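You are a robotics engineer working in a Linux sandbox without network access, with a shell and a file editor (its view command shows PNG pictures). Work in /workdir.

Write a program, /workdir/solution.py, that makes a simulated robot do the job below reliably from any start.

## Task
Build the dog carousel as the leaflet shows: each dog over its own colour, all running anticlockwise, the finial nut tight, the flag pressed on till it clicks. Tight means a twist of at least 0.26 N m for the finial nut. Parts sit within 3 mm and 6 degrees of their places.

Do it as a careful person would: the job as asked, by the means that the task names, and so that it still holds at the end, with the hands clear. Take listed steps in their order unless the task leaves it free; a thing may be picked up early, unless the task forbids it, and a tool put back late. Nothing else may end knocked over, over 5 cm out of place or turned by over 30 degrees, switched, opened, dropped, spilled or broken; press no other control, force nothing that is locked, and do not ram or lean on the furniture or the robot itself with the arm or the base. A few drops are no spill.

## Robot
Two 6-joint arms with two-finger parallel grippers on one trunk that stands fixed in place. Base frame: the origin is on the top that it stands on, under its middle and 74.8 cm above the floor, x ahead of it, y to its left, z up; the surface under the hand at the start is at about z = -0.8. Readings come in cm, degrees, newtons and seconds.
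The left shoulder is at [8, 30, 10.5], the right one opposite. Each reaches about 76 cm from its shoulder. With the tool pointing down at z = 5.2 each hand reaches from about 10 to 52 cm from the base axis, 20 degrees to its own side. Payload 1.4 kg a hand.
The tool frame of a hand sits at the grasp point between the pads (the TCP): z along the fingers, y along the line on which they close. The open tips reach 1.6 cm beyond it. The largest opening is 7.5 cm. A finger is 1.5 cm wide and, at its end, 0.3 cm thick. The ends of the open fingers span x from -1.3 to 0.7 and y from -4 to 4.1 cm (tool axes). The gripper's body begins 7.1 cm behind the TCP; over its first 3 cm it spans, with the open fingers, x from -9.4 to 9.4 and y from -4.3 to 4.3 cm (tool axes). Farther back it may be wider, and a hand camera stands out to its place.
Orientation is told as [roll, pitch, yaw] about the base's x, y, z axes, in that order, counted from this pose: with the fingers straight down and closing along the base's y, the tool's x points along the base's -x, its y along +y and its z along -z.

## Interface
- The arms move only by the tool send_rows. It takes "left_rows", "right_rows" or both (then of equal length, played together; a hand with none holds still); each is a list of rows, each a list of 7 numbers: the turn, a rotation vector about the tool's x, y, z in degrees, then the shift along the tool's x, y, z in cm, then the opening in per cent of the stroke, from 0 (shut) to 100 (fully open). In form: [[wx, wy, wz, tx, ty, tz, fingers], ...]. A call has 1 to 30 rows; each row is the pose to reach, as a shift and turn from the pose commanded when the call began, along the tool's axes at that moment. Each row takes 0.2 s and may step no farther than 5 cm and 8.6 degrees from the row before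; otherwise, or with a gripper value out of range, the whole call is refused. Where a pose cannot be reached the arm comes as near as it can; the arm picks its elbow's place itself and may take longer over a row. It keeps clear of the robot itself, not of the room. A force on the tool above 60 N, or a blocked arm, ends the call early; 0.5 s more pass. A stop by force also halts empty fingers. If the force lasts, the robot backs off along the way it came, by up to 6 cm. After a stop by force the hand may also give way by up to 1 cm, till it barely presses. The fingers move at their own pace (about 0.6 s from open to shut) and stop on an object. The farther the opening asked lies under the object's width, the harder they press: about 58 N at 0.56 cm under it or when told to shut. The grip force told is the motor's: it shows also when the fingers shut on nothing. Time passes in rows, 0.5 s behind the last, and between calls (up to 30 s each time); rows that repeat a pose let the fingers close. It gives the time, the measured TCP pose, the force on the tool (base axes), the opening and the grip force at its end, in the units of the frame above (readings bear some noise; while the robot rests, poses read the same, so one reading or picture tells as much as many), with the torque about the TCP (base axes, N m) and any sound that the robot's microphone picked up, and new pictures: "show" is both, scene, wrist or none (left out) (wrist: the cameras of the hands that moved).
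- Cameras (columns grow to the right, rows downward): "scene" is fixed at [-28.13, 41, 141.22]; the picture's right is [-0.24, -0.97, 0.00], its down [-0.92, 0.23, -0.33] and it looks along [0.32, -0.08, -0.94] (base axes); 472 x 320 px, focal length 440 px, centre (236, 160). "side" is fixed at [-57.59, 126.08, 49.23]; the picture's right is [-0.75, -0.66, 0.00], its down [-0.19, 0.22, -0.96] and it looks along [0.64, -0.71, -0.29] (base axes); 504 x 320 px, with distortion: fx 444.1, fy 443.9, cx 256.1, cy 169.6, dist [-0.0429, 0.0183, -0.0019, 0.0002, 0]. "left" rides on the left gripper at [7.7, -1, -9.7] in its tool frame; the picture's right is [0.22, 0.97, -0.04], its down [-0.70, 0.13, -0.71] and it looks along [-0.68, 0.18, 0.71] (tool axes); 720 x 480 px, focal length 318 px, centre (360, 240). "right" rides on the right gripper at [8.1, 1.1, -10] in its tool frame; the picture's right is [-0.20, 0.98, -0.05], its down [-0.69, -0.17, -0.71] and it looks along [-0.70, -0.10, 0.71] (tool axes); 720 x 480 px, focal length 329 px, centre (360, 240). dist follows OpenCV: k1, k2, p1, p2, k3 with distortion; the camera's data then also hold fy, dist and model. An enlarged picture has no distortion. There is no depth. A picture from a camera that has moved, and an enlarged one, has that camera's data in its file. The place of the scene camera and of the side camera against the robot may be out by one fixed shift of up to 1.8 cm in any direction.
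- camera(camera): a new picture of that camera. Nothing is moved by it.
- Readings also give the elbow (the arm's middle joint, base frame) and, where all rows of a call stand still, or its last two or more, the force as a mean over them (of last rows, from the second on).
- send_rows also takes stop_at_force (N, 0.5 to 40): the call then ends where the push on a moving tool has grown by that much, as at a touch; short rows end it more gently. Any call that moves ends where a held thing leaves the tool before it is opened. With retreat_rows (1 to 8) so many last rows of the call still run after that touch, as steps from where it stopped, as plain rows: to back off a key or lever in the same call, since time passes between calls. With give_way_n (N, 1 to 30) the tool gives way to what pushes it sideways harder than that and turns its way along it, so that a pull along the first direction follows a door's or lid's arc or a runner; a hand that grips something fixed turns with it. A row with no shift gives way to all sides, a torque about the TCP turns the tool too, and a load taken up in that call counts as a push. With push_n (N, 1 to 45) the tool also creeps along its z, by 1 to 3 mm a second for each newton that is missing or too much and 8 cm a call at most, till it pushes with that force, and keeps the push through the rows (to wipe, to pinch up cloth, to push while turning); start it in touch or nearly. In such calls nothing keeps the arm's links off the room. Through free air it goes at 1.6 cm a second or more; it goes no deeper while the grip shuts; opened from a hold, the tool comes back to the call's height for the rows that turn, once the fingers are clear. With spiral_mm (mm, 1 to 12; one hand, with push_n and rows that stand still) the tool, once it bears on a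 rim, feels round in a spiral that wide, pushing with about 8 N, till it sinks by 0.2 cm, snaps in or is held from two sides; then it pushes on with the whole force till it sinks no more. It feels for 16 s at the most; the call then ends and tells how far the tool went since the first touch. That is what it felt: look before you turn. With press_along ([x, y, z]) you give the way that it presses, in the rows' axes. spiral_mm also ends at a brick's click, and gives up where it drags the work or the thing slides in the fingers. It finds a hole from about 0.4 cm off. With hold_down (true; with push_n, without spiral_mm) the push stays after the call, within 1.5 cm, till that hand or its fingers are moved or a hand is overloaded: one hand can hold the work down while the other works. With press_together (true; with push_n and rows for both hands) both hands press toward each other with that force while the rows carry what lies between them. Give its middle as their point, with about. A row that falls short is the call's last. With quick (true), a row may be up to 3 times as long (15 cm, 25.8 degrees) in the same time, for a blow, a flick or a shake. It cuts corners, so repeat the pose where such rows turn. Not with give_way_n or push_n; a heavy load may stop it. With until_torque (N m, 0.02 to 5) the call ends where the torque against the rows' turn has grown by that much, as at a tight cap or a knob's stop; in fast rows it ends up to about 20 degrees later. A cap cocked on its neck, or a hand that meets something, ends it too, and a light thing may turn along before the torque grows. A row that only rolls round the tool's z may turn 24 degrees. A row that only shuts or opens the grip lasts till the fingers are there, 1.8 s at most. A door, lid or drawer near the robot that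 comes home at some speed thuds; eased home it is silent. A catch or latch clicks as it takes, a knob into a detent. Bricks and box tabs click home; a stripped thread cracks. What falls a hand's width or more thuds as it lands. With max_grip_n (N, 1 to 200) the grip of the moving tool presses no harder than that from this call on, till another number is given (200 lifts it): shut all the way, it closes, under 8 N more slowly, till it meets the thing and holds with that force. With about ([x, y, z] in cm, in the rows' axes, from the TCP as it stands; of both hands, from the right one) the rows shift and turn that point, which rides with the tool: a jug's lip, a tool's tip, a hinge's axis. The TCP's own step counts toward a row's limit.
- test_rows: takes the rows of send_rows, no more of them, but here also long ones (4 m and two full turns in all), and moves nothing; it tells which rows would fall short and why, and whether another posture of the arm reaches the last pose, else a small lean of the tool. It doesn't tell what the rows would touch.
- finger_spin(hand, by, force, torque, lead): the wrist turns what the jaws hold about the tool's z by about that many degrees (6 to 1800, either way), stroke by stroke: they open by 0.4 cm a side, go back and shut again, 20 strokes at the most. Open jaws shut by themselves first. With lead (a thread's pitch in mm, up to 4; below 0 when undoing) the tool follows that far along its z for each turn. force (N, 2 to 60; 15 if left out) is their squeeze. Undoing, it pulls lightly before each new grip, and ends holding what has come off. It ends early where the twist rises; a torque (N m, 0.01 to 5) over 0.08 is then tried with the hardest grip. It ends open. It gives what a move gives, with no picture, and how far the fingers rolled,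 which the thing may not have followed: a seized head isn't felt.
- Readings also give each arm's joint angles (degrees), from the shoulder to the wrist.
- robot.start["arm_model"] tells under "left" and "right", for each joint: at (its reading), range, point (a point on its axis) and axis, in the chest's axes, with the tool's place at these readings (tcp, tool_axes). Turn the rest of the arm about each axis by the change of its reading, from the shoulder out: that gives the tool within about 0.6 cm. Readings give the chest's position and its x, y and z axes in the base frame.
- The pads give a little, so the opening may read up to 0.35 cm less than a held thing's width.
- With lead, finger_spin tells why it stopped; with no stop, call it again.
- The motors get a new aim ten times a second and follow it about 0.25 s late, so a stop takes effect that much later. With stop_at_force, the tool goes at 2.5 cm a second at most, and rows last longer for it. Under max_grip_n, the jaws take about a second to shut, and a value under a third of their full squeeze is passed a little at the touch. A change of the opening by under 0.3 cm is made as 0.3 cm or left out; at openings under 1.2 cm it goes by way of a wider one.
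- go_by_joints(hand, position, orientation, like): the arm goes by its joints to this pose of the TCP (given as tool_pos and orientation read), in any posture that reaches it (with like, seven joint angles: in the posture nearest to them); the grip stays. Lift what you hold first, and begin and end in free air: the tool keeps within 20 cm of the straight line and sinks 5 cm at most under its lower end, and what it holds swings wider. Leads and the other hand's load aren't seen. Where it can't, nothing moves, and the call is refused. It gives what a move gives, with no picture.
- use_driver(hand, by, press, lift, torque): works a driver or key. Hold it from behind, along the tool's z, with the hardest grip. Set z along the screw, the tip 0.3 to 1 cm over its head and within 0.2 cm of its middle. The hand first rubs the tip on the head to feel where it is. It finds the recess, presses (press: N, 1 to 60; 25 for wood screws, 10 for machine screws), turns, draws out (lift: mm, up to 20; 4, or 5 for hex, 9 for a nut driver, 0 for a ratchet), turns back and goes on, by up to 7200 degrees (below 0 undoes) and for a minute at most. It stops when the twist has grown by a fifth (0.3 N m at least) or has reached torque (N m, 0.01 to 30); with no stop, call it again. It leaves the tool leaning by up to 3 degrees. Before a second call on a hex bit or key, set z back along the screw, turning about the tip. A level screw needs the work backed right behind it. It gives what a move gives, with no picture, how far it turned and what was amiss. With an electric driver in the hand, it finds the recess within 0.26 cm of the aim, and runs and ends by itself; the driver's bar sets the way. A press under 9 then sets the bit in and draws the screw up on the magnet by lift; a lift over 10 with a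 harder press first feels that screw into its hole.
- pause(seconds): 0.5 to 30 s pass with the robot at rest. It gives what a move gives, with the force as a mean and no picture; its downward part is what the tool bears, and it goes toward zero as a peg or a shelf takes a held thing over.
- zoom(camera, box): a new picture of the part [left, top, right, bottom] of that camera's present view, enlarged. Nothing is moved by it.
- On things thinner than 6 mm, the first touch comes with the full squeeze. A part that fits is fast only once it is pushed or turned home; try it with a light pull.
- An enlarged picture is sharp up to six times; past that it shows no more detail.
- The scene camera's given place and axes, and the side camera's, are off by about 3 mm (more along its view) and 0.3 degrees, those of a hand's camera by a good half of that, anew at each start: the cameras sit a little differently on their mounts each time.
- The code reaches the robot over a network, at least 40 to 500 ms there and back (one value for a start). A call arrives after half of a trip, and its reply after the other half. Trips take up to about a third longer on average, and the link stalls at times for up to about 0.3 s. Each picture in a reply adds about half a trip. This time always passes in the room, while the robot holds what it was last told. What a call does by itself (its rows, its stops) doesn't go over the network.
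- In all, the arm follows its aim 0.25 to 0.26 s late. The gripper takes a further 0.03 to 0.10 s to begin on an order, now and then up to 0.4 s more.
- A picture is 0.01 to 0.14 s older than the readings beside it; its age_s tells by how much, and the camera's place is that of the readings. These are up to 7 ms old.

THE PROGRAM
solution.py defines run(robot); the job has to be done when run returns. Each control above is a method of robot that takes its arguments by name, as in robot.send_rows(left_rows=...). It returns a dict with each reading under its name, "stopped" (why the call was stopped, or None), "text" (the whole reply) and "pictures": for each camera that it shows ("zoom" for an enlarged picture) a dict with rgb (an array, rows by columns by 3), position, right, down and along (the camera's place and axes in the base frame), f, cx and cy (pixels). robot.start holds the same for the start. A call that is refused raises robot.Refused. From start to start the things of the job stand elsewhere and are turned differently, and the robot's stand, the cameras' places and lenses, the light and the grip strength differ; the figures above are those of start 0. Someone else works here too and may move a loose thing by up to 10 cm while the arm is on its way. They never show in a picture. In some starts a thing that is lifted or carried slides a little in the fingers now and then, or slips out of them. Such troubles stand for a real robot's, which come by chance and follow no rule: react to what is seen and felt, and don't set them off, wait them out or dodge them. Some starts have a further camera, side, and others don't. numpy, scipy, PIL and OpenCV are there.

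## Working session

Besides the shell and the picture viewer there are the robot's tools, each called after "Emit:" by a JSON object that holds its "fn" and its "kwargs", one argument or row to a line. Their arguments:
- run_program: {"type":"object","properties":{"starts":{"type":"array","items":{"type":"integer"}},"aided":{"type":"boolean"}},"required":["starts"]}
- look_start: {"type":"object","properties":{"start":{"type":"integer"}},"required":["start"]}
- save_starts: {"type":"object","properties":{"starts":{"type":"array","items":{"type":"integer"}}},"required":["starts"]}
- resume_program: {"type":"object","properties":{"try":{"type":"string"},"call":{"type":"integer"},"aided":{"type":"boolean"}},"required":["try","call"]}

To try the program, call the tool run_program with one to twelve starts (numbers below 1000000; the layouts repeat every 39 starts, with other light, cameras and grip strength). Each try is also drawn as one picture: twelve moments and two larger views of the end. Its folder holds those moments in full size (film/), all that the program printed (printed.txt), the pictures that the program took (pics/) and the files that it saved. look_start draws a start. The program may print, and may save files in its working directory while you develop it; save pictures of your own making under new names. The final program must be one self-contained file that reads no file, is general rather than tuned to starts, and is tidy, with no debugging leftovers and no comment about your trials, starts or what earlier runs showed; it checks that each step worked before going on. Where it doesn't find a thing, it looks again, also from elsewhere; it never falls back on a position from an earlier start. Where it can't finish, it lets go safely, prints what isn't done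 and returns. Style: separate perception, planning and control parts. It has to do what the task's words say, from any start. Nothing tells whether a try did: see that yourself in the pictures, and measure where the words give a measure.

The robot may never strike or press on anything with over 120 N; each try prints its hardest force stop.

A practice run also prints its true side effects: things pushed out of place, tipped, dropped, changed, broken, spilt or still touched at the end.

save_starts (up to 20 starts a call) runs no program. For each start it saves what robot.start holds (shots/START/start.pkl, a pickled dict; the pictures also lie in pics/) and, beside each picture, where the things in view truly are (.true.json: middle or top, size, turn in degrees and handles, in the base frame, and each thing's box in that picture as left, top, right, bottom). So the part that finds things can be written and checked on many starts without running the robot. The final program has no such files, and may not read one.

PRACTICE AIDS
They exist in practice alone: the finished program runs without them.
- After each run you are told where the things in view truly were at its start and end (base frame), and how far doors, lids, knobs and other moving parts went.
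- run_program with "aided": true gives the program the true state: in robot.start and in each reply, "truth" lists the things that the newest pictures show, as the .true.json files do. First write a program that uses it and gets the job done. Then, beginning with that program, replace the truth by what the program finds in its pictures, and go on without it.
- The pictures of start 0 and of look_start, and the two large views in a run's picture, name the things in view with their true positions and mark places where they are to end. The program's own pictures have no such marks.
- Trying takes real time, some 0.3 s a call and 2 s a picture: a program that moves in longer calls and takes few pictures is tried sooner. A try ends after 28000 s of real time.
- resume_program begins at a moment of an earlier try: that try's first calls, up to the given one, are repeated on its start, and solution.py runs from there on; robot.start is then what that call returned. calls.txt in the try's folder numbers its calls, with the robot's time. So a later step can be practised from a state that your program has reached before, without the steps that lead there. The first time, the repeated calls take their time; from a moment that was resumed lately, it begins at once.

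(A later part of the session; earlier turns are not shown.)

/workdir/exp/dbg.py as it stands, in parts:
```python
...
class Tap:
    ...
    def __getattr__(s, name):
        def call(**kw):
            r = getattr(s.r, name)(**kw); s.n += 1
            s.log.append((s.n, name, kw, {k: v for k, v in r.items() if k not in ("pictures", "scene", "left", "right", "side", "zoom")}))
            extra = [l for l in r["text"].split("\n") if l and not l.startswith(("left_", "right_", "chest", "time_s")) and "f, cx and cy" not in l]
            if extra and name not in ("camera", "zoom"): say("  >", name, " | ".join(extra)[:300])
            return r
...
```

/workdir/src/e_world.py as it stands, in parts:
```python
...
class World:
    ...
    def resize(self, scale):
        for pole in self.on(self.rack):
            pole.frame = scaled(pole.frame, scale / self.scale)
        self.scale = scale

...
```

Emit:
{"fn": "run_program", "kwargs": {
  "starts": [1,6,9],
  "aided": true
}}

```text
start 1: the program ran to its end; ended at 343 s after 233 calls; force stops 0; side effects: carousel pole is still touched; picture: runs/016_start1/film.png
truly, at the start (base frame, cm): carousel deck middle [32.3, 48.5, 9.0], turned -98.0 degrees; column foot middle [10.2, 64.8, 0.3], turned 146.0 degrees; carousel column middle [26.4, 74.4, 4.4], turned 21.0 degrees; carousel ceiling middle [38.0, 67.9, 1.3], turned -95.0 degrees; striped carousel roof middle [37.8, 27.1, 2.1], turned -123.0 degrees; carousel pole middle [16.7, 68.9, 5.9], turned 147.0 degrees; red card dog middle [20.1, 32.5, 1.2], turned 167.0 degrees; carousel pole middle [16.3, 65.4, 5.9], turned -154.0 degrees; orange card dog middle [4.8, 51.7, 1.2], turned 130.0 degrees; carousel pole middle [16.0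, 61.8, 5.9], turned -107.0 degrees; yellow card dog middle [19.4, 41.5, 1.2], turned 102.0 degrees; carousel pole middle [20.3, 68.6, 5.9], turned -31.0 degrees; green card dog middle [13.0, 14.6, 1.2], turned -133.0 degrees; carousel pole middle [19.9, 65.0, 5.9], turned -45.0 degrees; blue card dog middle [14.3, 52.4, 1.2], turned 106.0 degrees; carousel pole middle [19.6, 61.4, 5.9], turned 123.0 degrees
truly, at the end (base frame, cm): carousel deck middle [32.3, 48.5, 9.0], turned -98.0 degrees; column foot middle [32.3, 48.5, 2.4], turned 138.0 degrees; carousel column middle [32.3, 48.5, 7.4], turned -17.0 degrees; carousel ceiling middle [38.0, 67.9, 1.3], turned -95.0 degrees; striped carousel roof middle [37.8, 27.1, 2.1], turned -123.0 degrees; carousel pole middle [16.7, 69.0, 5.9], turned 146.0 degrees; red card dog middle [20.1, 32.5, 1.2], turned 167.0 degrees; carousel pole middle [16.3, 65.4, 5.9], turned -154.0 degrees; orange card dog middle [4.8, 51.7, 1.2], turned 130.0 degrees; carousel pole middle [35.8, 52.5, 9.6], turned -139.0 degrees; yellow card dog middle [19.4, 41.5, 1.2], turned 102.0 degrees; carousel pole middle [20.3, 68.6, 5.9], turned -31.0 degrees; green card dog middle [13.0, 14.6, 1.2], turned -133.0 degrees; carousel pole middle [19.9, 65.0, 5.9], turned -46.0 degrees; blue card dog middle [14.3, 52.4, 1.2], turned 106.0 degrees; carousel pole middle [19.5, 61.4, 5.9], turned 123.0 degrees
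elf.seat(part, move)
           ~~~~~~~~~^^^^^^^^^^^^
  File "solution.py", line 2160, in seat
    entry, up = self.sight(part, watcher, doubt)
                ~~~~~~~~~~^^^^^^^^^^^^^^^^^^^^^^
  File "solution.py", line 2242, in g
    r = f(s, *a, **k)
  File "solution.py", line 2143, in sight
    raise Trouble(f"the {part.kind} is not in the hand")
<run_path>.Trouble: the pole is not in the hand

calls 233 wall 284 cpu 42

start 6: the program ran to its end; ended at 1013 s after 829 calls; force stops 0; side effects: none; picture: runs/016_start6/film.png
truly, at the start (base frame, cm): carousel deck middle [31.4, 7.9, 8.8], turned 33.0 degrees; column foot middle [8.4, 10.5, -0.3], turned 79.0 degrees; carousel column middle [17.5, 14.5, 4.0], turned 129.0 degrees; carousel ceiling middle [39.1, 28.1, 0.8], turned -6.0 degrees; striped carousel roof middle [39.5, -13.6, 1.6], turned -97.0 degrees; carousel pole middle [21.3, 31.9, 5.5], turned -168.0 degrees; red card dog middle [15.6, 0.8, 0.6], turned -131.0 degrees; carousel pole middle [22.3, 28.2, 5.5], turned 143.0 degrees; orange card dog middle [44.8, -2.5, 0.6], turned -157.0 degrees; carousel pole middle [23.2, 24.5, 5.5], turned -134.0 degrees; yellow card dog middle [25.6, -10.2, 0.6], turned -170.0 degrees; carousel pole middle [25.0, 32.8, 5.5], turned -40.0 degrees; green card dog middle [29.9, 19.4, 0.6], turned 69.0 degrees; carousel pole middle [25.9, 29.2, 5.5], turned -41.0 degrees; blue card dog middle [11.5, -10.1, 0.6], turned 134.0 degrees; carousel pole middle [26.9, 25.5, 5.5], turned 137.0 degrees
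truly, at the end (base frame, cm): carousel deck middle [31.4, 7.9, 8.8], turned 33.0 degrees; column foot middle [31.4, 7.9, 1.9], turned 23.0 degrees; carousel column middle [31.4, 7.9, 7.1], turned 117.0 degrees; carousel ceiling middle [39.1, 28.1, 0.8], turned -6.0 degrees; striped carousel roof middle [35.3, -7.7, 1.6], turned -97.0 degrees; carousel pole middle [28.2, 12.6, 5.7], turned -90.0 degrees; red card dog middle [34.8, 3.3, 4.4], turned 35.0 degrees; carousel pole middle [25.8, 7.3, 5.7], turned 102.0 degrees; orange card dog middle [37.1, 8.6, 4.4], turned 97.0 degrees; carousel pole middle [37.1, 8.5, 5.7], turned -115.0 degrees; yellow card dog middle [33.8, 13.1, 4.4], turned 155.0 degrees; carousel pole middle [33.9, 13.0, 5.6], turned -35.0 degrees; green card dog middle [28.1, 12.5, 4.4], turned -146.0 degrees; carousel pole middle [28.6, 2.9, 5.7], turned -98.0 degrees; blue card dog middle [25.8, 7.2, 4.4], turned -87.0 degrees; carousel pole middle [34.7, 3.2, 5.7], turned 109.0 degrees
  ~~~~~~~~~~~~~~~~~~~~~~~~^^^^^
  File "solution.py", line 2180, in run
    builder.mount(part)
    ~~~~~~~~~~~~~^^^^^^
  File "solution.py", line 2242, in g
    r = f(s, *a, **k)
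  File "solution.py", line 2097, in mount
    self.take(part, move)
    ~~~~~~~~~^^^^^^^^^^^^
  File "solution.py", line 2111, in take
    raise Trouble(f"the {part.kind} is gone")
<run_path>.Trouble: the purple is gone

calls 829 wall 976 cpu 124

start 9: the program ran to its end; ended at 1290 s after 966 calls; force stops 0; side effects: the hand isn't clear of carousel roof; picture: runs/016_start9/film.png
truly, at the start (base frame, cm): carousel deck middle [34.0, 29.5, 8.1], turned 77.0 degrees; column foot middle [31.7, 44.0, -0.4], turned 139.0 degrees; carousel column middle [35.5, 62.2, 3.6], turned 11.0 degrees; carousel ceiling middle [45.1, 48.5, 0.6], turned -83.0 degrees; striped carousel roof middle [44.5, 6.2, 1.4], turned -82.0 degrees; carousel pole middle [21.2, 52.8, 5.0], turned -25.0 degrees; red card dog middle [16.2, 23.0, 0.5], turned 156.0 degrees; carousel pole middle [22.6, 49.5, 5.0], turned -102.0 degrees; orange card dog middle [20.0, 36.3, 0.5], turned 73.0 degrees; carousel pole middle [23.9, 46.3, 5.0], turned 18.0 degrees; yellow card dog middle [26.0, 7.9, 0.5], turned -100.0 degrees; carousel pole middle [24.5, 54.1, 5.0], turned -162.0 degrees; green card dog middle [17.6, 2.0, 0.5], turned -49.0 degrees; carousel pole middle [25.8, 50.9, 5.0], turned -131.0 degrees; blue card dog middle [31.8, 5.5, 0.5], turned 27.0 degrees; carousel pole middle [27.2, 47.6, 5.0], turned 67.0 degrees
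truly, at the end (base frame, cm): carousel deck middle [33.9, 29.5, 8.1], turned 77.0 degrees; column foot middle [33.9, 29.5, 1.6], turned 142.0 degrees; carousel column middle [33.9, 29.5, 6.5], turned -36.0 degrees; carousel ceiling middle [35.6, 28.3, 10.6], turned -131.0 degrees; striped carousel roof middle [34.7, 29.5, 18.2], turned -62.0 degrees; red card dog middle [39.5, 28.4, 4.0], turned 26.0 degrees; orange card dog middle [37.2, 33.6, 4.0], turned 129.0 degrees; carousel pole middle [28.7, 30.4, 5.1], turned -32.0 degrees; yellow card dog middle [32.0, 34.5, 4.0], turned -165.0 degrees; green card dog middle [28.7, 30.3, 4.0], turned -106.0 degrees; carousel pole middle [35.8, 24.5, 5.1], turned 132.0 degrees; blue card dog middle [30.5, 25.5, 4.0], turned -47.0 degrees; carousel pole middle [32.1, 34.5, 5.1], turned 88.0 degrees; purple card dog middle [35.9, 24.6, 4.0], turned 16.0 degrees; finial nut middle [19.2, 30.3, 0.3], turned -110.0 degrees; carousel flag middle [48.7, 26.5, -0.4], turned 7.0 degrees
calls 966 wall 1300 cpu 150
```

View /workdir/runs/016_start9/film.png

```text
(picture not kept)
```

```bash
cd /workdir; grep -v -E "look|refit .* True 5" runs/016_start9/log.txt | cut -c1-200 | sed 's/  */ /g' | awk 'NR<=42 || NR>=108'
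```

```text
[1 2s c0] > send_rows left joints allow a turn about the tool's z of: [130.0, -130.0]
[2 2s c0] > send_rows left joints allow a turn about the tool's z of: [130.0, -130.0]
[3 3s c0] > send_rows right joints allow a turn about the tool's z of: [130.0, -130.0]
[4 4s c0] > send_rows right joints allow a turn about the tool's z of: [130.0, -130.0]
[5 5s c0] > send_rows left joints allow a turn about the tool's z of: [130.0, -130.0]
[6 6s c0] > send_rows right joints allow a turn about the tool's z of: [130.0, -120.0]
[17 10s c0] > send_rows left joints allow a turn about the tool's z of: [130.0, -130.0]
[18 11s c0] > send_rows right joints allow a turn about the tool's z of: [130.0, -130.0]
[28 24s c7] layout True scale 0.922 missing [] deck [33.54 28.39 0.4 ]y-13
[29 29s c8] > send_rows left joints allow a turn about the tool's z of: [50.0, -210.0]
[31 33s c9] > send_rows left joints allow a turn about the tool's z of: [190.0, -50.0]
[32 34s c9] > send_rows left joints allow a turn about the tool's z of: [230.0, -10.0]
[34 37s c9] > send_rows left joints allow a turn about the tool's z of: [230.0, -10.0]
[36 41s c9] > send_rows left joints allow a turn about the tool's z of: [20.0, -220.0]
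[37 41s c9] > send_rows left joints allow a turn about the tool's z of: [20.0, -220.0]
[39 45s c10] > send_rows left joints allow a turn about the tool's z of: [120.0, -120.0]
[40 46s c10] > send_rows left joints allow a turn about the tool's z of: [120.0, -110.0]
[42 49s c10] > send_rows left joints allow a turn about the tool's z of: [120.0, -50.0]
[44 51s c11] > send_rows left joints allow a turn about the tool's z of: [180.0, -70.0]
[46 54s c11] > send_rows left joints allow a turn about the tool's z of: [240.0, -30.0]
[48 57s c12] > send_rows left joints allow a turn about the tool's z of: [220.0, -20.0]
[50 60s c12] > send_rows left joints allow a turn about the tool's z of: [230.0, -10.0]
[52 64s c12] > send_rows left joints allow a turn about the tool's z of: [220.0, -40.0]
[54 66s c13] > send_rows left joints allow a turn about the tool's z of: [120.0, -130.0]
[55 69s c13] > send_rows right joints allow a turn about the tool's z of: [50.0, -10.0]
[57 73s c14] > send_rows right joints allow a turn about the tool's z of: [10.0, -220.0]
[59 77s c15] > send_rows right joints allow a turn about the tool's z of: [190.0, -50.0]
[61 81s c15] > send_rows right joints allow a turn about the tool's z of: [30.0, -10.0]
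[63 84s c16] > send_rows right joints allow a turn about the tool's z of: [90.0, -150.0]
[65 86s c16] > send_rows right joints allow a turn about the tool's z of: [30.0, -210.0]
[67 90s c17] > send_rows right joints allow a turn about the tool's z of: [140.0, -100.0]
[69 92s c17] > send_rows right joints allow a turn about the tool's z of: [240.0, -10.0]
[71 94s c18] > send_rows right joints allow a turn about the tool's z of: [240.0, -10.0]
[73 97s c19] > send_rows right joints allow a turn about the tool's z of: [180.0, -50.0]
[75 99s c19] > send_rows right joints allow a turn about the tool's z of: [230.0, -10.0]
[77 103s c20] > send_rows right joints allow a turn about the tool's z of: [130.0, -130.0]
[77 109s c25] refit nut False 5 42 0.31 [0. 0. 0.] 
[77 109s c25] == MOUNT foot
[77 110s c26] plan foot [31.18 42.95 0.4 ]y0 left w4.6 lean10 hold[-0.07 0. 1.81] q[-29. 10. 120. 41. 83. -24.] drop10.2 c2.0 
[78 113s c26] > send_rows left joints allow a turn about the tool's z of: [120.0, -130.0]
[79 115s c26] > send_rows left joints allow a turn about the tool's z of: [90.0, -150.0]
[80 117s c26] refit foot True 1 93 0.89 [ 0. 0.08 -0.04] [-0.1 0.18 0. -0.02 0.01 0.19]
[142 183s c32] > send_rows left joints allow a turn about the tool's z of: [130.0, -120.0]
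[142 183s c32] watcher (array([ 63., 11., 113., -1., 93., -105.]), array([ 3.69, -26.04, 3.78]))
[144 186s c33] measure column 224/260 deck 392/406 grip [-0.73 -0.51 0.41 -0.24 0.01 -0.07] slide [-0.16 0.02 -0.02] hand [ 0. -0.14 0. -0.04 0.13 0.2 ] 
[145 187s c33] > send_rows left joints allow a turn about the tool's z of: [130.0, -120.0]
[146 188s c33] > send_rows left joints allow a turn about the tool's z of: [130.0, -120.0]
[147 189s c33] > send_rows left joints allow a turn about the tool's z of: [130.0, -120.0]
[148 190s c33] > send_rows left joints allow a turn about the tool's z of: [130.0, -120.0]
[149 191s c33] > send_rows left joints allow a turn about the tool's z of: [130.0, -120.0]
[150 191s c33] > send_rows left joints allow a turn about the tool's z of: [130.0, -120.0]
[152 194s c34] measure column 236/269 deck 382/403 grip [-0.01 -0.05 0.01 -0. -0. -0. ] slide [-0.02 -0. 0.03] hand [-0.02 -0.08 0. -0.02 0.04 0.15] 
[153 195s c35] > send_rows left joints allow a turn about the tool's z of: [130.0, -120.0]
[154 196s c35] > send_rows left joints allow a turn about the tool's z of: [130.0, -120.0]
[155 197s c35] > send_rows left joints allow a turn about the tool's z of: [130.0, -120.0]
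[156 198s c35] > send_rows left joints allow a turn about the tool's z of: [130.0, -120.0]
[157 199s c35] > send_rows left joints allow a turn about the tool's z of: [130.0, -120.0]
[158 200s c35] > send_rows left joints allow a turn about the tool's z of: [130.0, -120.0]
[159 201s c35] > send_rows left joints allow a turn about the tool's z of: [130.0, -120.0]
[160 202s c35] > send_rows left joints allow a turn about the tool's z of: [130.0, -120.0]
[161 202s c35] > send_rows left joints allow a turn about the tool's z of: [130.0, -120.0]
[162 203s c35] > send_rows left joints allow a turn about the tool's z of: [130.0, -120.0]
[163 204s c35] > send_rows left joints allow a turn about the tool's z of: [130.0, -120.0]
[164 205s c35] > send_rows left joints allow a turn about the tool's z of: [130.0, -120.0]
[165 206s c35] > send_rows left joints allow a turn about the tool's z of: [130.0, -120.0]
[166 207s c35] > send_rows left joints allow a turn about the tool's z of: [130.0, -120.0]
[167 208s c35] > send_rows left joints allow a turn about the tool's z of: [130.0, -120.0]
[168 209s c35] > send_rows left joints allow a turn about the tool's z of: [130.0, -120.0]
[169 210s c35] > send_rows left joints allow a turn about the tool's z of: [130.0, -120.0]
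[170 210s c35] > send_rows left joints allow a turn about the tool's z of: [130.0, -120.0]
[171 212s c35] > send_rows left joints allow a turn about the tool's z of: [130.0, -120.0]
[172 213s c35] > send_rows left joints allow a turn about the tool's z of: [130.0, -120.0]
[173 214s c35] > send_rows left joints allow a turn about the tool's z of: [130.0, -120.0]
[174 215s c35] > send_rows left joints allow a turn about the tool's z of: [130.0, -120.0]
[175 216s c35] > send_rows left joints allow a turn about the tool's z of: [130.0, -120.0]
[175 216s c35] lower 17 calls, short -0.07 F[2.5 0.6 2.6]
[176 218s c35] > send_rows left joints allow a turn about the tool's z of: [130.0, -120.0]
[177 219s c35] > send_rows left joints allow a turn about the tool's z of: [130.0, -120.0]
[178 221s c35] > send_rows left joints allow a turn about the tool's z of: [130.0, -120.0]
[179 222s c35] > send_rows left joints allow a turn about the tool's z of: [130.0, -120.0]
[180 224s c35] > send_rows left joints allow a turn about the tool's z of: [130.0, -120.0]
[181 225s c35] > send_rows left joints allow a turn about the tool's z of: [130.0, -120.0]
[182 226s c35] > send_rows left joints allow a turn about the tool's z of: [130.0, -120.0]
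[183 228s c35] > send_rows left joints allow a turn about the tool's z of: [130.0, -120.0]
[184 229s c35] > send_rows left joints allow a turn about the tool's z of: [130.0, -120.0]
[185 230s c35] > send_rows left joints allow a turn about the tool's z of: [130.0, -120.0]
[186 232s c35] > send_rows left joints allow a turn about the tool's z of: [130.0, -120.0]
[187 233s c35] > send_rows left joints allow a turn about the tool's z of: [130.0, -120.0]
[188 234s c35] > send_rows left joints allow a turn about the tool's z of: [130.0, -120.0]
[189 235s c35] > send_rows left joints allow a turn about the tool's z of: [130.0, -120.0]
[190 237s c35] > send_rows left joints allow a turn about the tool's z of: [130.0, -120.0]
[191 238s c35] > send_rows left joints allow a turn about the tool's z of: [130.0, -120.0]
[192 239s c35] > send_rows left joints allow a turn about the tool's z of: [130.0, -120.0]
[193 240s c35] > send_rows left joints allow a turn about the tool's z of: [130.0, -120.0]
[194 241s c35] > send_rows left joints allow a turn about the tool's z of: [130.0, -120.0]
[194 241s c35] lower 19 calls, short -0.16 F[3.1 0.2 1.3]
[196 244s c36] measure column 271/303 deck 554/601 grip [ 0.02 -0.1 -0.01 -0. -0.01 -0.01] slide [ 0.16 -0.01 -0.01] hand [-0.15 0.08 -0.15 -0.02 0.08 0.12] 
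[197 246s c36] > send_rows left joints allow a turn about the tool's z of: [130.0, -120.0]
[198 247s c36] > send_rows left joints allow a turn about the tool's z of: [130.0, -120.0]
[198 247s c36] == MOUNT pole
[198 250s c38] plan pole [23.97 53.03 0.86]y112 left w0.6 lean4 hold[0.33 0. 8.68] q[-55. 13. 98. 64. 89. 18.] drop0.0 c0.2 
[199 251s c38] > send_rows left joints allow a turn about the tool's z of: [130.0, -120.0]
[200 253s c38] > send_rows left joints allow a turn about the tool's z of: [140.0, -100.0]
[201 254s c39] refit rack True 1 511 0.78 [ 0.13 -0.02 0.03] [-0.31 -0.29 -0. 0. -0.01 -0.03]
[202 255s c39] > send_rows left joints allow a turn about the tool's z of: [140.0, -100.0]
[203 255s c39] > send_rows left joints allow a turn about the tool's z of: [140.0, -100.0]
[204 257s c40] refit rack True 1 612 0.81 [-0.06 -0.04 0.07] [-0.43 -0.26 0. 0.01 -0.02 -0.04]
[205 258s c40] > send_rows left joints allow a turn about the tool's z of: [140.0, -100.0]
[206 258s c40] > send_rows left joints allow a turn about the tool's z of: [140.0, -100.0]
[207 258s c40] > send_rows left joints allow a turn about the tool's z of: [140.0, -100.0]
[208 259s c40] > send_rows left joints allow a turn about the tool's z of: [140.0, -100.0]
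[209 259s c40] > send_rows left joints allow a turn about the tool's z of: [140.0, -100.0]
[210 260s c40] > send_rows left joints allow a turn about the tool's z of: [140.0, -100.0]
[211 261s c40] > send_rows left joints allow a turn about the tool's z of: [140.0, -100.0]
[211 261s c40] shut 0.53 24.1
[212 263s c40] > send_rows left joints allow a turn about the tool's z of: [140.0, -100.0]
[213 267s c40] > send_rows right joints allow a turn about the tool's z of: [130.0, -130.0]
[214 272s c40] > send_rows left joints allow a turn about the tool's z of: [110.0, -130.0]
[215 276s c40] > send_rows right joints allow a turn about the tool's z of: [160.0, -80.0]
[215 276s c40] watcher (array([ 41., 28., 89., 11., 61., -36.]), array([ 3.53, -30.48, 6.67]))
[217 278s c41] measure pole 140/189 deck 460/540 grip [-0.17 0.23 0. 0.07 -0.03 0.04] slide [-0.09 -0.01 -0.06] hand [ 0.09 -0.12 0.08 -0.02 0.09 0.1 ] 
[218 280s c41] > send_rows left joints allow a turn about the tool's z of: [110.0, -130.0]
[219 280s c41] > send_rows left joints allow a turn about the tool's z of: [110.0, -130.0]
[220 281s c41] > send_rows left joints allow a turn about the tool's z of: [110.0, -130.0]
[222 283s c43] measure pole 144/196 deck 449/527 grip [-0.23 0.07 0.02 0.03 0.02 -0.03] slide [ 0.17 -0.01 0.02] hand [ 0.17 -0.06 -0.03 -0.03 -0.06 0.04] 
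[223 285s c43] > send_rows left joints allow a turn about the tool's z of: [110.0, -130.0]
[224 286s c43] > send_rows left joints allow a turn about the tool's z of: [110.0, -130.0]
[225 286s c43] > send_rows left joints allow a turn about the tool's z of: [110.0, -130.0]
[226 287s c43] > send_rows left joints allow a turn about the tool's z of: [110.0, -130.0]
[227 287s c43] > send_rows left joints allow a turn about the tool's z of: [110.0, -130.0]
[228 288s c43] > send_rows left joints allow a turn about the tool's z of: [110.0, -130.0]
[229 289s c43] > send_rows left joints allow a turn about the tool's z of: [110.0, -130.0]
[230 289s c43] > send_rows left joints allow a turn about the tool's z of: [110.0, -130.0]
[231 290s c43] > send_rows left joints allow a turn about the tool's z of: [110.0, -130.0]
[232 291s c43] > send_rows left joints allow a turn about the tool's z of: [110.0, -130.0]
[233 292s c43] > send_rows left joints allow a turn about the tool's z of: [110.0, -130.0]
[234 293s c43] > send_rows left joints allow a turn about the tool's z of: [110.0, -130.0]
[235 294s c43] > send_rows left joints allow a turn about the tool's z of: [110.0, -130.0]
[236 294s c43] > send_rows left joints allow a turn about the tool's z of: [110.0, -130.0]
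[237 295s c43] > send_rows left joints allow a turn about the tool's z of: [110.0, -130.0]
[238 296s c43] > send_rows left joints allow a turn about the tool's z of: [110.0, -130.0]
[239 297s c43] > send_rows left joints allow a turn about the tool's z of: [110.0, -130.0]
[240 298s c43] > send_rows left joints allow a turn about the tool's z of: [110.0, -130.0]
[241 299s c43] > send_rows left joints allow a turn about the tool's z of: [110.0, -130.0]
[241 299s c43] lower 13 calls, short 0.05 F[2.3 0.4 0.9]
[242 300s c43] > send_rows left joints allow a turn about the tool's z of: [110.0, -130.0]
[243 302s c43] > send_rows left joints allow a turn about the tool's z of: [110.0, -130.0]
[244 303s c43] > send_rows left joints allow a turn about the tool's z of: [110.0, -130.0]
[245 305s c43] > send_rows left joints allow a turn about the tool's z of: [110.0, -130.0]
[246 306s c43] > send_rows left joints allow a turn about the tool's z of: [110.0, -130.0]
[247 307s c43] > send_rows left joints allow a turn about the tool's z of: [110.0, -130.0]
[247 307s c43] lower 6 calls, short 0.13 F[ 0.1 -0.1 3.1]
[249 310s c44] measure pole 72/93 deck 458/530 grip [-0.1 0.18 0.01 0.03 0.03 0.03] slide [-0.01 0.01 0.02] hand [-0.02 -0.15 0.01 -0.05 -0.08 0.13] 
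[250 313s c44] > send_rows left joints allow a turn about the tool's z of: [110.0, -130.0]
[251 314s c44] > send_rows left joints allow a turn about the tool's z of: [110.0, -130.0]
[251 314s c44] == MOUNT pole
[251 316s c46] plan pole [20.66 51.78 0.86]y113 left w0.6 lean4 hold[0.33 0. 8.68] q[-60. 7. 106. 63. 90. 28.] drop0.0 c0.1 
[252 318s c46] > send_rows left joints allow a turn about the tool's z of: [110.0, -130.0]
[253 320s c46] > send_rows left joints allow a turn about the tool's z of: [150.0, -90.0]
[254 321s c47] refit rack True 1 448 0.79 [ 0.26 0.01 -0.01] [-0.4 -0.39 -0. -0. 0. 0.04]
[255 322s c47] > send_rows left joints allow a turn about the tool's z of: [150.0, -90.0]
[256 322s c47] > send_rows left joints allow a turn about the tool's z of: [150.0, -90.0]
[257 323s c48] refit rack True 1 573 0.84 [0.04 0.01 0.03] [-0.49 -0.35 -0. -0. -0.01 -0.05]
[258 324s c48] > send_rows left joints allow a turn about the tool's z of: [150.0, -90.0]
[259 325s c48] > send_rows left joints allow a turn about the tool's z of: [150.0, -90.0]
[260 325s c48] > send_rows left joints allow a turn about the tool's z of: [160.0, -90.0]
< truncated lines 168-755 >
...tool's z of: [160.0, -90.0]
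[815 1052s c131] shut 1.08 18.7
[816 1053s c131] > send_rows left joints allow a turn about the tool's z of: [160.0, -90.0]
[817 1056s c131] > send_rows left joints allow a turn about the tool's z of: [160.0, -90.0]
[818 1061s c131] > send_rows right joints allow a turn about the tool's z of: [210.0, -20.0]
[818 1061s c131] watcher (array([ 31., 12., 90., 20., 48., -90.]), array([ 16.64, -32.59, 13.71]))
[820 1065s c133] measure purple 94/119 deck 284/397 grip [ 0.05 0.47 -0.16 0.08 -0.17 0. ] slide [ 0.94 0.09 -0.02] hand [-0.09 -0.11 -0.11 -0.07 -0.02 0.08] pole 270/344[-0.09 -0.46 -0.07]
[821 1068s c133] > send_rows left joints allow a turn about the tool's z of: [160.0, -90.0]
[822 1069s c133] > send_rows left joints allow a turn about the tool's z of: [160.0, -90.0]
[823 1070s c133] > send_rows left joints allow a turn about the tool's z of: [160.0, -90.0]
[825 1074s c135] measure purple 103/129 deck 310/403 grip [ 0.04 0.18 0.01 0.01 -0. -0. ] slide [-0.13 0.02 -0.01] hand [-0.09 0.01 0.12 -0.02 0.03 0.07] pole 280/348[-0.16 -0.48 -0.06]
[826 1076s c136] > send_rows left joints allow a turn about the tool's z of: [160.0, -90.0]
[827 1077s c136] > send_rows left joints allow a turn about the tool's z of: [160.0, -90.0]
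[828 1078s c136] > send_rows left joints allow a turn about the tool's z of: [160.0, -90.0]
[829 1078s c136] > send_rows left joints allow a turn about the tool's z of: [160.0, -90.0]
[830 1079s c136] > send_rows left joints allow a turn about the tool's z of: [160.0, -90.0]
[831 1080s c136] > send_rows left joints allow a turn about the tool's z of: [160.0, -90.0]
[832 1081s c136] > send_rows left joints allow a turn about the tool's z of: [160.0, -90.0]
[833 1082s c136] > send_rows left joints allow a turn about the tool's z of: [160.0, -90.0]
[834 1083s c136] > send_rows left joints allow a turn about the tool's z of: [160.0, -90.0]
[835 1084s c136] > send_rows left joints allow a turn about the tool's z of: [160.0, -90.0]
[836 1086s c136] > send_rows left joints allow a turn about the tool's z of: [160.0, -90.0]
[837 1088s c136] > send_rows left joints allow a turn about the tool's z of: [160.0, -90.0]
[838 1090s c136] > send_rows left joints allow a turn about the tool's z of: [160.0, -90.0]
[839 1091s c136] > send_rows left joints allow a turn about the tool's z of: [160.0, -90.0]
[839 1091s c136] lower 12 calls, short -0.03 F[ 0.2 -1.4 1.4]
[840 1093s c136] > send_rows left joints allow a turn about the tool's z of: [160.0, -90.0]
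[841 1096s c136] > send_rows left joints allow a turn about the tool's z of: [160.0, -90.0]
[842 1097s c136] > send_rows left joints allow a turn about the tool's z of: [160.0, -90.0]
[843 1099s c136] > send_rows left joints allow a turn about the tool's z of: [160.0, -90.0]
[844 1101s c136] > send_rows left joints allow a turn about the tool's z of: [160.0, -90.0]
[845 1103s c136] > send_rows left joints allow a turn about the tool's z of: [160.0, -90.0]
[846 1105s c136] > send_rows left joints allow a turn about the tool's z of: [160.0, -90.0]
[847 1106s c136] > send_rows left joints allow a turn about the tool's z of: [160.0, -90.0]
[848 1108s c136] > send_rows left joints allow a turn about the tool's z of: [160.0, -90.0]
[849 1109s c136] > send_rows left joints allow a turn about the tool's z of: [160.0, -90.0]
[850 1111s c136] > send_rows left joints allow a turn about the tool's z of: [160.0, -90.0]
[851 1112s c136] > send_rows left joints allow a turn about the tool's z of: [160.0, -90.0]
[851 1112s c136] lower 12 calls, short -0.00 F[-1.1 -0.2 0.5]
[853 1116s c138] measure purple 69/122 deck 426/477 grip [ 0.09 0.23 0.15 -0. -0. 0.05] slide [-0.38 0.03 -0.02] hand [-0.41 0.02 0.13 -0.01 0.04 0.17] pole 157/200[-0.25 -0.49 -0.04]
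[854 1119s c138] > send_rows left joints allow a turn about the tool's z of: [160.0, -90.0]
[855 1119s c138] > send_rows left joints allow a turn about the tool's z of: [160.0, -90.0]
[855 1119s c138] == MOUNT ceiling
[855 1120s c139] plan ceiling [44.55 47.42 0.4 ]y0 left w2.7 lean22 hold[0.66 0. 3.22] q[-27. 27. 95. 37. 84. -6.] drop0.7 c0.3 
[856 1121s c139] > send_rows left joints allow a turn about the tool's z of: [160.0, -90.0]
[857 1123s c139] > send_rows left joints allow a turn about the tool's z of: [110.0, -130.0]
[858 1124s c140] refit ceiling True 1 181 0.94 [0. 0.05 0.15] [-0.23 0.16 -0. -0.01 -0.04 0.09]
[859 1125s c140] > send_rows left joints allow a turn about the tool's z of: [110.0, -130.0]
[860 1125s c140] > send_rows left joints allow a turn about the tool's z of: [110.0, -130.0]
[861 1125s c140] > send_rows left joints allow a turn about the tool's z of: [110.0, -130.0]
[862 1127s c140] refit ceiling True 1 207 0.94 [ 0. 0.06 -0.08] [-0.42 0.17 0. -0.02 0.02 0.03]
[863 1127s c140] > send_rows left joints allow a turn about the tool's z of: [110.0, -130.0]
[864 1127s c140] > send_rows left joints allow a turn about the tool's z of: [110.0, -130.0]
[865 1128s c140] > send_rows left joints allow a turn about the tool's z of: [110.0, -130.0]
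[866 1128s c140] > send_rows left joints allow a turn about the tool's z of: [110.0, -130.0]
[867 1129s c140] > send_rows left joints allow a turn about the tool's z of: [110.0, -130.0]
[868 1130s c140] > send_rows left joints allow a turn about the tool's z of: [110.0, -130.0]
[869 1131s c140] > send_rows left joints allow a turn about the tool's z of: [110.0, -130.0]
[869 1131s c140] shut 2.67 38.2
[870 1132s c140] > send_rows left joints allow a turn about the tool's z of: [110.0, -130.0]
[871 1136s c140] > send_rows left joints allow a turn about the tool's z of: [130.0, -110.0]
[872 1139s c140] > send_rows right joints allow a turn about the tool's z of: [210.0, -30.0]
[872 1139s c140] watcher (array([ 54., 17., 67., 49., 55., -87.]), array([ 5.38, -24.87, 11.34]))
[874 1141s c141] measure ceiling 362/382 deck 26/27 grip [-0.11 -0.05 0.03 0.02 -0.13 -0. ] slide [ 3.35 0.1 -0.23] hand [ 0.11 -0.2 0. -0.04 0.14 -0.09] 
[875 1143s c141] > send_rows left joints allow a turn about the tool's z of: [130.0, -110.0]
[876 1144s c141] > send_rows left joints allow a turn about the tool's z of: [130.0, -110.0]
[878 1147s c143] measure ceiling 342/359 deck 11/13 grip [ 0.01 -0.01 -0.01 -0. -0. -0. ] slide [ 0.09 0.01 -0.1 ] hand [ 0.11 -0.06 0. -0.01 0.18 -0.12] 
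[879 1148s c143] > send_rows left joints allow a turn about the tool's z of: [130.0, -110.0]
[880 1149s c143] > send_rows left joints allow a turn about the tool's z of: [130.0, -110.0]
[881 1150s c143] > send_rows left joints allow a turn about the tool's z of: [130.0, -110.0]
[882 1151s c143] > send_rows left joints allow a turn about the tool's z of: [130.0, -110.0]
[883 1152s c143] > send_rows left joints allow a turn about the tool's z of: [130.0, -110.0]
[884 1152s c143] > send_rows left joints allow a turn about the tool's z of: [130.0, -110.0]
[885 1153s c143] > send_rows left joints allow a turn about the tool's z of: [130.0, -110.0]
[886 1154s c143] > send_rows left joints allow a turn about the tool's z of: [130.0, -110.0]
[887 1154s c143] > send_rows left joints allow a turn about the tool's z of: [130.0, -110.0]
[888 1155s c143] > send_rows left joints allow a turn about the tool's z of: [130.0, -110.0]
[889 1156s c143] > send_rows left joints allow a turn about the tool's z of: [130.0, -110.0]
[890 1157s c143] > send_rows left joints allow a turn about the tool's z of: [130.0, -110.0]
[891 1158s c143] > send_rows left joints allow a turn about the tool's z of: [130.0, -110.0]
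[892 1158s c143] > send_rows left joints allow a turn about the tool's z of: [130.0, -110.0]
[893 1159s c143] > send_rows left joints allow a turn about the tool's z of: [130.0, -110.0]
[894 1160s c143] > send_rows left joints allow a turn about the tool's z of: [130.0, -110.0]
[895 1161s c143] > send_rows left joints allow a turn about the tool's z of: [130.0, -110.0]
[896 1163s c143] > send_rows left joints allow a turn about the tool's z of: [130.0, -110.0]
[897 1165s c143] > send_rows left joints allow a turn about the tool's z of: [130.0, -110.0]
[898 1168s c143] > send_rows left joints allow a turn about the tool's z of: [130.0, -110.0]
[899 1171s c143] > send_rows left joints allow a turn about the tool's z of: [130.0, -110.0]
[900 1174s c143] > send_rows left joints allow a turn about the tool's z of: [130.0, -110.0]
[901 1177s c143] > send_rows left joints allow a turn about the tool's z of: [130.0, -110.0]
[902 1180s c143] > send_rows left joints allow a turn about the tool's z of: [130.0, -110.0]
[902 1180s c143] lower 22 calls, short 0.31 F[-0.2 0.5 2. ]
[903 1184s c143] > send_rows left joints allow a turn about the tool's z of: [130.0, -110.0]
[904 1186s c143] > send_rows left joints allow a turn about the tool's z of: [130.0, -110.0]
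[904 1186s c143] lower 2 calls, short 4.91 F[2.5 0.6 1.7]
[906 1189s c144] measure ceiling 323/339 deck 0/0 grip [-0.27 0.35 0.11 0.01 0.01 -0.02] slide [-0.37 -0.09 0.13] hand [ 0.16 0.05 0. 0.06 -0.06 -0.04] 
[907 1192s c144] > send_rows left joints allow a turn about the tool's z of: [130.0, -110.0]
[908 1195s c144] > send_rows left joints allow a turn about the tool's z of: [130.0, -110.0]
[908 1195s c144] == MOUNT roof
[908 1196s c145] plan roof [44.04 5.18 0.4 ]y0 left w2.4 lean22 hold[1.26 0. 4.72] q[31. 29. 88. 41. 89. 6.] drop0.0 c0.2 
[909 1198s c145] > send_rows right joints allow a turn about the tool's z of: [130.0, -130.0]
[910 1200s c145] > send_rows left joints allow a turn about the tool's z of: [130.0, -110.0]
[911 1202s c145] > send_rows left joints allow a turn about the tool's z of: [120.0, -110.0]
[912 1203s c145] refit roof True 1 137 0.96 [ 0. 0.01 -0.12] [ 0.33 0.19 0. -0. 0.03 -0.01]
[913 1204s c145] > send_rows left joints allow a turn about the tool's z of: [130.0, -110.0]
[914 1205s c145] > send_rows left joints allow a turn about the tool's z of: [120.0, -110.0]
[915 1206s c146] refit roof True 1 157 0.92 [ 0. 0.03 -0.04] [ 0.26 0.16 0. -0.01 0.01 -0.02]
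[916 1206s c146] > send_rows left joints allow a turn about the tool's z of: [130.0, -110.0]
[917 1207s c146] > send_rows left joints allow a turn about the tool's z of: [130.0, -110.0]
[918 1207s c146] > send_rows left joints allow a turn about the tool's z of: [130.0, -110.0]
[919 1208s c146] > send_rows left joints allow a turn about the tool's z of: [130.0, -110.0]
[920 1208s c146] > send_rows left joints allow a turn about the tool's z of: [120.0, -110.0]
[921 1210s c146] > send_rows left joints allow a turn about the tool's z of: [120.0, -110.0]
[921 1210s c146] shut 2.33 37.2
[922 1211s c146] > send_rows left joints allow a turn about the tool's z of: [120.0, -110.0]
[923 1217s c146] > send_rows left joints allow a turn about the tool's z of: [120.0, -130.0]
[924 1222s c146] > send_rows right joints allow a turn about the tool's z of: [210.0, -30.0]
[924 1222s c146] watcher (array([ 54., 16., 67., 49., 56., -87.]), array([ 5.35, -24.93, 11.38]))
[926 1224s c147] measure roof 292/318 deck 0/23 grip [ 0.2 -0.19 -0.08 -0.03 -0.06 0.01] slide [ 0. 0.13 -0.07] hand [ 0.08 -0.3 0. -0.02 0.03 0.2 ] 
[927 1226s c147] > send_rows left joints allow a turn about the tool's z of: [120.0, -130.0]
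[928 1227s c147] > send_rows left joints allow a turn about the tool's z of: [120.0, -130.0]
[930 1230s c148] measure roof 281/314 deck 0/7 grip [-0.01 0.07 0. 0. -0. -0. ] slide [-0. 0.18 0.14] hand [ 0.14 0.08 -0.01 -0.12 -0.12 0.15] 
[931 1231s c148] > send_rows left joints allow a turn about the tool's z of: [120.0, -130.0]
[932 1232s c148] > send_rows left joints allow a turn about the tool's z of: [120.0, -130.0]
[933 1233s c148] > send_rows left joints allow a turn about the tool's z of: [120.0, -130.0]
[934 1233s c148] > send_rows left joints allow a turn about the tool's z of: [120.0, -130.0]
[935 1234s c148] > send_rows left joints allow a turn about the tool's z of: [120.0, -130.0]
[936 1235s c148] > send_rows left joints allow a turn about the tool's z of: [120.0, -130.0]
[937 1236s c148] > send_rows left joints allow a turn about the tool's z of: [120.0, -130.0]
[938 1236s c148] > send_rows left joints allow a turn about the tool's z of: [120.0, -130.0]
[939 1237s c148] > send_rows left joints allow a turn about the tool's z of: [120.0, -130.0]
[940 1238s c148] > send_rows left joints allow a turn about the tool's z of: [120.0, -130.0]
[941 1239s c148] > send_rows left joints allow a turn about the tool's z of: [120.0, -130.0]
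[942 1240s c148] > send_rows left joints allow a turn about the tool's z of: [120.0, -130.0]
[943 1240s c148] > send_rows left joints allow a turn about the tool's z of: [120.0, -130.0]
[944 1241s c149] > send_rows left joints allow a turn about the tool's z of: [120.0, -130.0]
[945 1242s c149] > send_rows left joints allow a turn about the tool's z of: [120.0, -130.0]
[946 1243s c149] > send_rows left joints allow a turn about the tool's z of: [120.0, -130.0]
[947 1244s c149] > send_rows left joints allow a turn about the tool's z of: [120.0, -130.0]
[948 1244s c149] > send_rows left joints allow a turn about the tool's z of: [120.0, -130.0]
[949 1245s c149] > send_rows left joints allow a turn about the tool's z of: [120.0, -130.0]
[950 1247s c149] > send_rows left joints allow a turn about the tool's z of: [120.0, -130.0]
[951 1249s c149] > send_rows left joints allow a turn about the tool's z of: [120.0, -130.0]
[952 1254s c149] > send_rows left joints allow a turn about the tool's z of: [120.0, -130.0]
[953 1259s c149] > send_rows left joints allow a turn about the tool's z of: [120.0, -130.0]
[954 1262s c149] > send_rows left joints allow a turn about the tool's z of: [120.0, -130.0]
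[955 1265s c149] > send_rows left joints allow a turn about the tool's z of: [120.0, -130.0]
[956 1269s c149] > send_rows left joints allow a turn about the tool's z of: [120.0, -130.0]
[957 1272s c149] > send_rows left joints allow a turn about the tool's z of: [120.0, -130.0]
[958 1275s c149] > send_rows left joints allow a turn about the tool's z of: [120.0, -130.0]
[959 1278s c149] > send_rows left joints allow a turn about the tool's z of: [120.0, -130.0]
[959 1278s c149] lower 23 calls, short 0.56 F[-1.2 -0.1 4. ]
[960 1282s c149] > send_rows left joints allow a turn about the tool's z of: [120.0, -130.0]
[961 1285s c149] > send_rows left joints allow a turn about the tool's z of: [120.0, -130.0]
[962 1288s c149] > send_rows left joints allow a turn about the tool's z of: [120.0, -130.0]
[962 1288s c149] lower 3 calls, short 4.71 F[-2.8 0.9 0.1]
[964 1293s c150] measure roof 263/299 deck 0/0 grip [-0.04 0.43 0.02 0.03 0. -0.02] slide [0. 0.05 0.07] hand [-0.1 0.15 -0. 0.02 0. 0.09] 
[965 1299s c150] > send_rows left joints allow a turn about the tool's z of: [120.0, -130.0]
[966 1300s c150] > send_rows left joints allow a turn about the tool's z of: [120.0, -130.0]
[966 1300s c150] END
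```

```bash
cd /workdir && sed -i 's/ and "f, cx and cy" not in l\]/ and "f, cx and cy" not in l and "joints allow" not in l]/' exp/dbg.py && for d in runs/016_*; do sed -i -E '/> send_rows (left|right) joints allow[^|]*$/d' $d/log.txt; done
cat > dev/ov.py <<'E'
"""ov.py rundir columns pattern..."""
import sys,glob,cv2,numpy as np
fs=[f for p in sys.argv[3:] for f in sorted(glob.glob(f'{sys.argv[1]}/{p}*'if '/' in p else f'{sys.argv[1]}/o*{p}*.jpg')) if f[-3:] in('jpg','png')];n=int(sys.argv[2])
o=[cv2.resize(cv2.imread(f),(720,480),interpolation=cv2.INTER_AREA) if len(fs)>1 else cv2.imread(f) for f in fs]
while len(o)%n:o.append(o[0]*0)
m=np.vstack([np.hstack(o[j:j+n]) for j in range(0,len(o),n)]);s=min(1,1600/m.shape[1],1300/m.shape[0]);cv2.imwrite('/workdir/v/a.png',cv2.resize(m,None,fx=s,fy=s,interpolation=cv2.INTER_AREA));print(len(fs))
E
grep -h ">" runs/016_*/log.txt | cut -c1-200 | head; grep -v look runs/016_start1/log.txt | grep -B12 TROUBLE | cut -c1-190| sed 's/  */ /g'; grep -v look runs/016_start6/log.txt | grep -B3 TROUBLE | cut -c1-190| sed 's/  */ /g'; mkdir -p /tmp/x; cp runs/016_start9/o0878* runs/016_start1/o0233* runs/016_start6/o0829* runs/016_start9/o0825*_1.jpg /tmp/x; python3 dev/ov.py /tmp/x 3 0
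```

```text
<run_path>.Trouble: the pole is not in the hand
[148 169s c31]   > send_rows right joints allow a turn about the tool's z of: [120.0, -110.0] | heard: thud
<run_path>.Trouble: the purple is gone
[125 166s c30]   > send_rows left joints allow a turn about the tool's z of: [130.0, -110.0] | heard: thud
[168 209s c34] measure column 205/245 deck 420/466 grip [ 0.12 -0.04 -0.07 0.04 -0.06 -0.01] slide [-0.18 -0.01 0.02] hand [-0.01 -0.24 -0.01 -0.05 0.05 0.23] 
[172 215s c36] measure column 211/247 deck 424/472 grip [-0.01 -0.02 0.01 0. -0. -0. ] slide [ 0.14 -0.04 0.03] hand [-0. -0.07 -0.12 0. -0.01 0.2 ] 
[193 234s c36] lower 18 calls, short -0.16 F[1.9 0.9 2.7]
[213 257s c36] lower 20 calls, short 0.05 F[-3.5 -1.3 -1.1]
[215 260s c37] measure column 214/257 deck 445/494 grip [-0.14 -0.07 0.07 -0. 0.01 -0. ] slide [ 0.01 0.02 -0.01] hand [ 0.03 -0.28 -0.19 -0.12 0.01 0.08] 
[217 262s c37] == MOUNT pole
[217 264s c39] plan pole [16.9 61.36 0.88]y84 left w0.7 lean16 hold[ 2.5 0. 10.5] q[-69. 8. 99. 62. 92. -1.] drop0.0 c0.8 
[220 268s c40] refit rack True 1 595 0.78 [ 0.36 -0.01 -0. ] [-0.27 -0.4 -0. 0. 0. -0.01]
[224 271s c41] refit rack True 1 509 0.77 [ 0.11 -0.02 -0. ] [-0.33 -0.53 -0. 0. 0. -0.1 ]
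[228 274s c41] shut 0.58 20.9
[231 281s c41] watcher (array([ 64., 47., 75., -17., 93., -89.]), array([ 6.45, -36.28, 13.89]))
[233 284s c42] measure pole 24/90 deck 484/568 grip [-0.52 -0.15 0.15 0. 0.07 0.16] slide [-0.19 -0.05 -0.04] hand [-0.16 -0.34 -0.28 -0.06 0.01 0.1 ] 
[233 284s c42] !! TROUBLE the pole is not in the hand
[825 970s c121] == MOUNT purple
[825 971s c123] plan purple [14.72 8.39 0.4 ]y42 left w1.2 lean10 hold[0.91 0. 2.23] q[ 60. -3. 133. 58. 101. 105.] drop4.1 c3.6 
[829 976s c123] refit purple False 1 0 0.00 [0. 0. 0.] [-0. -0. -0. 0. -0.02 -0.01]
[829 976s c123] !! TROUBLE the purple is gone
6
```

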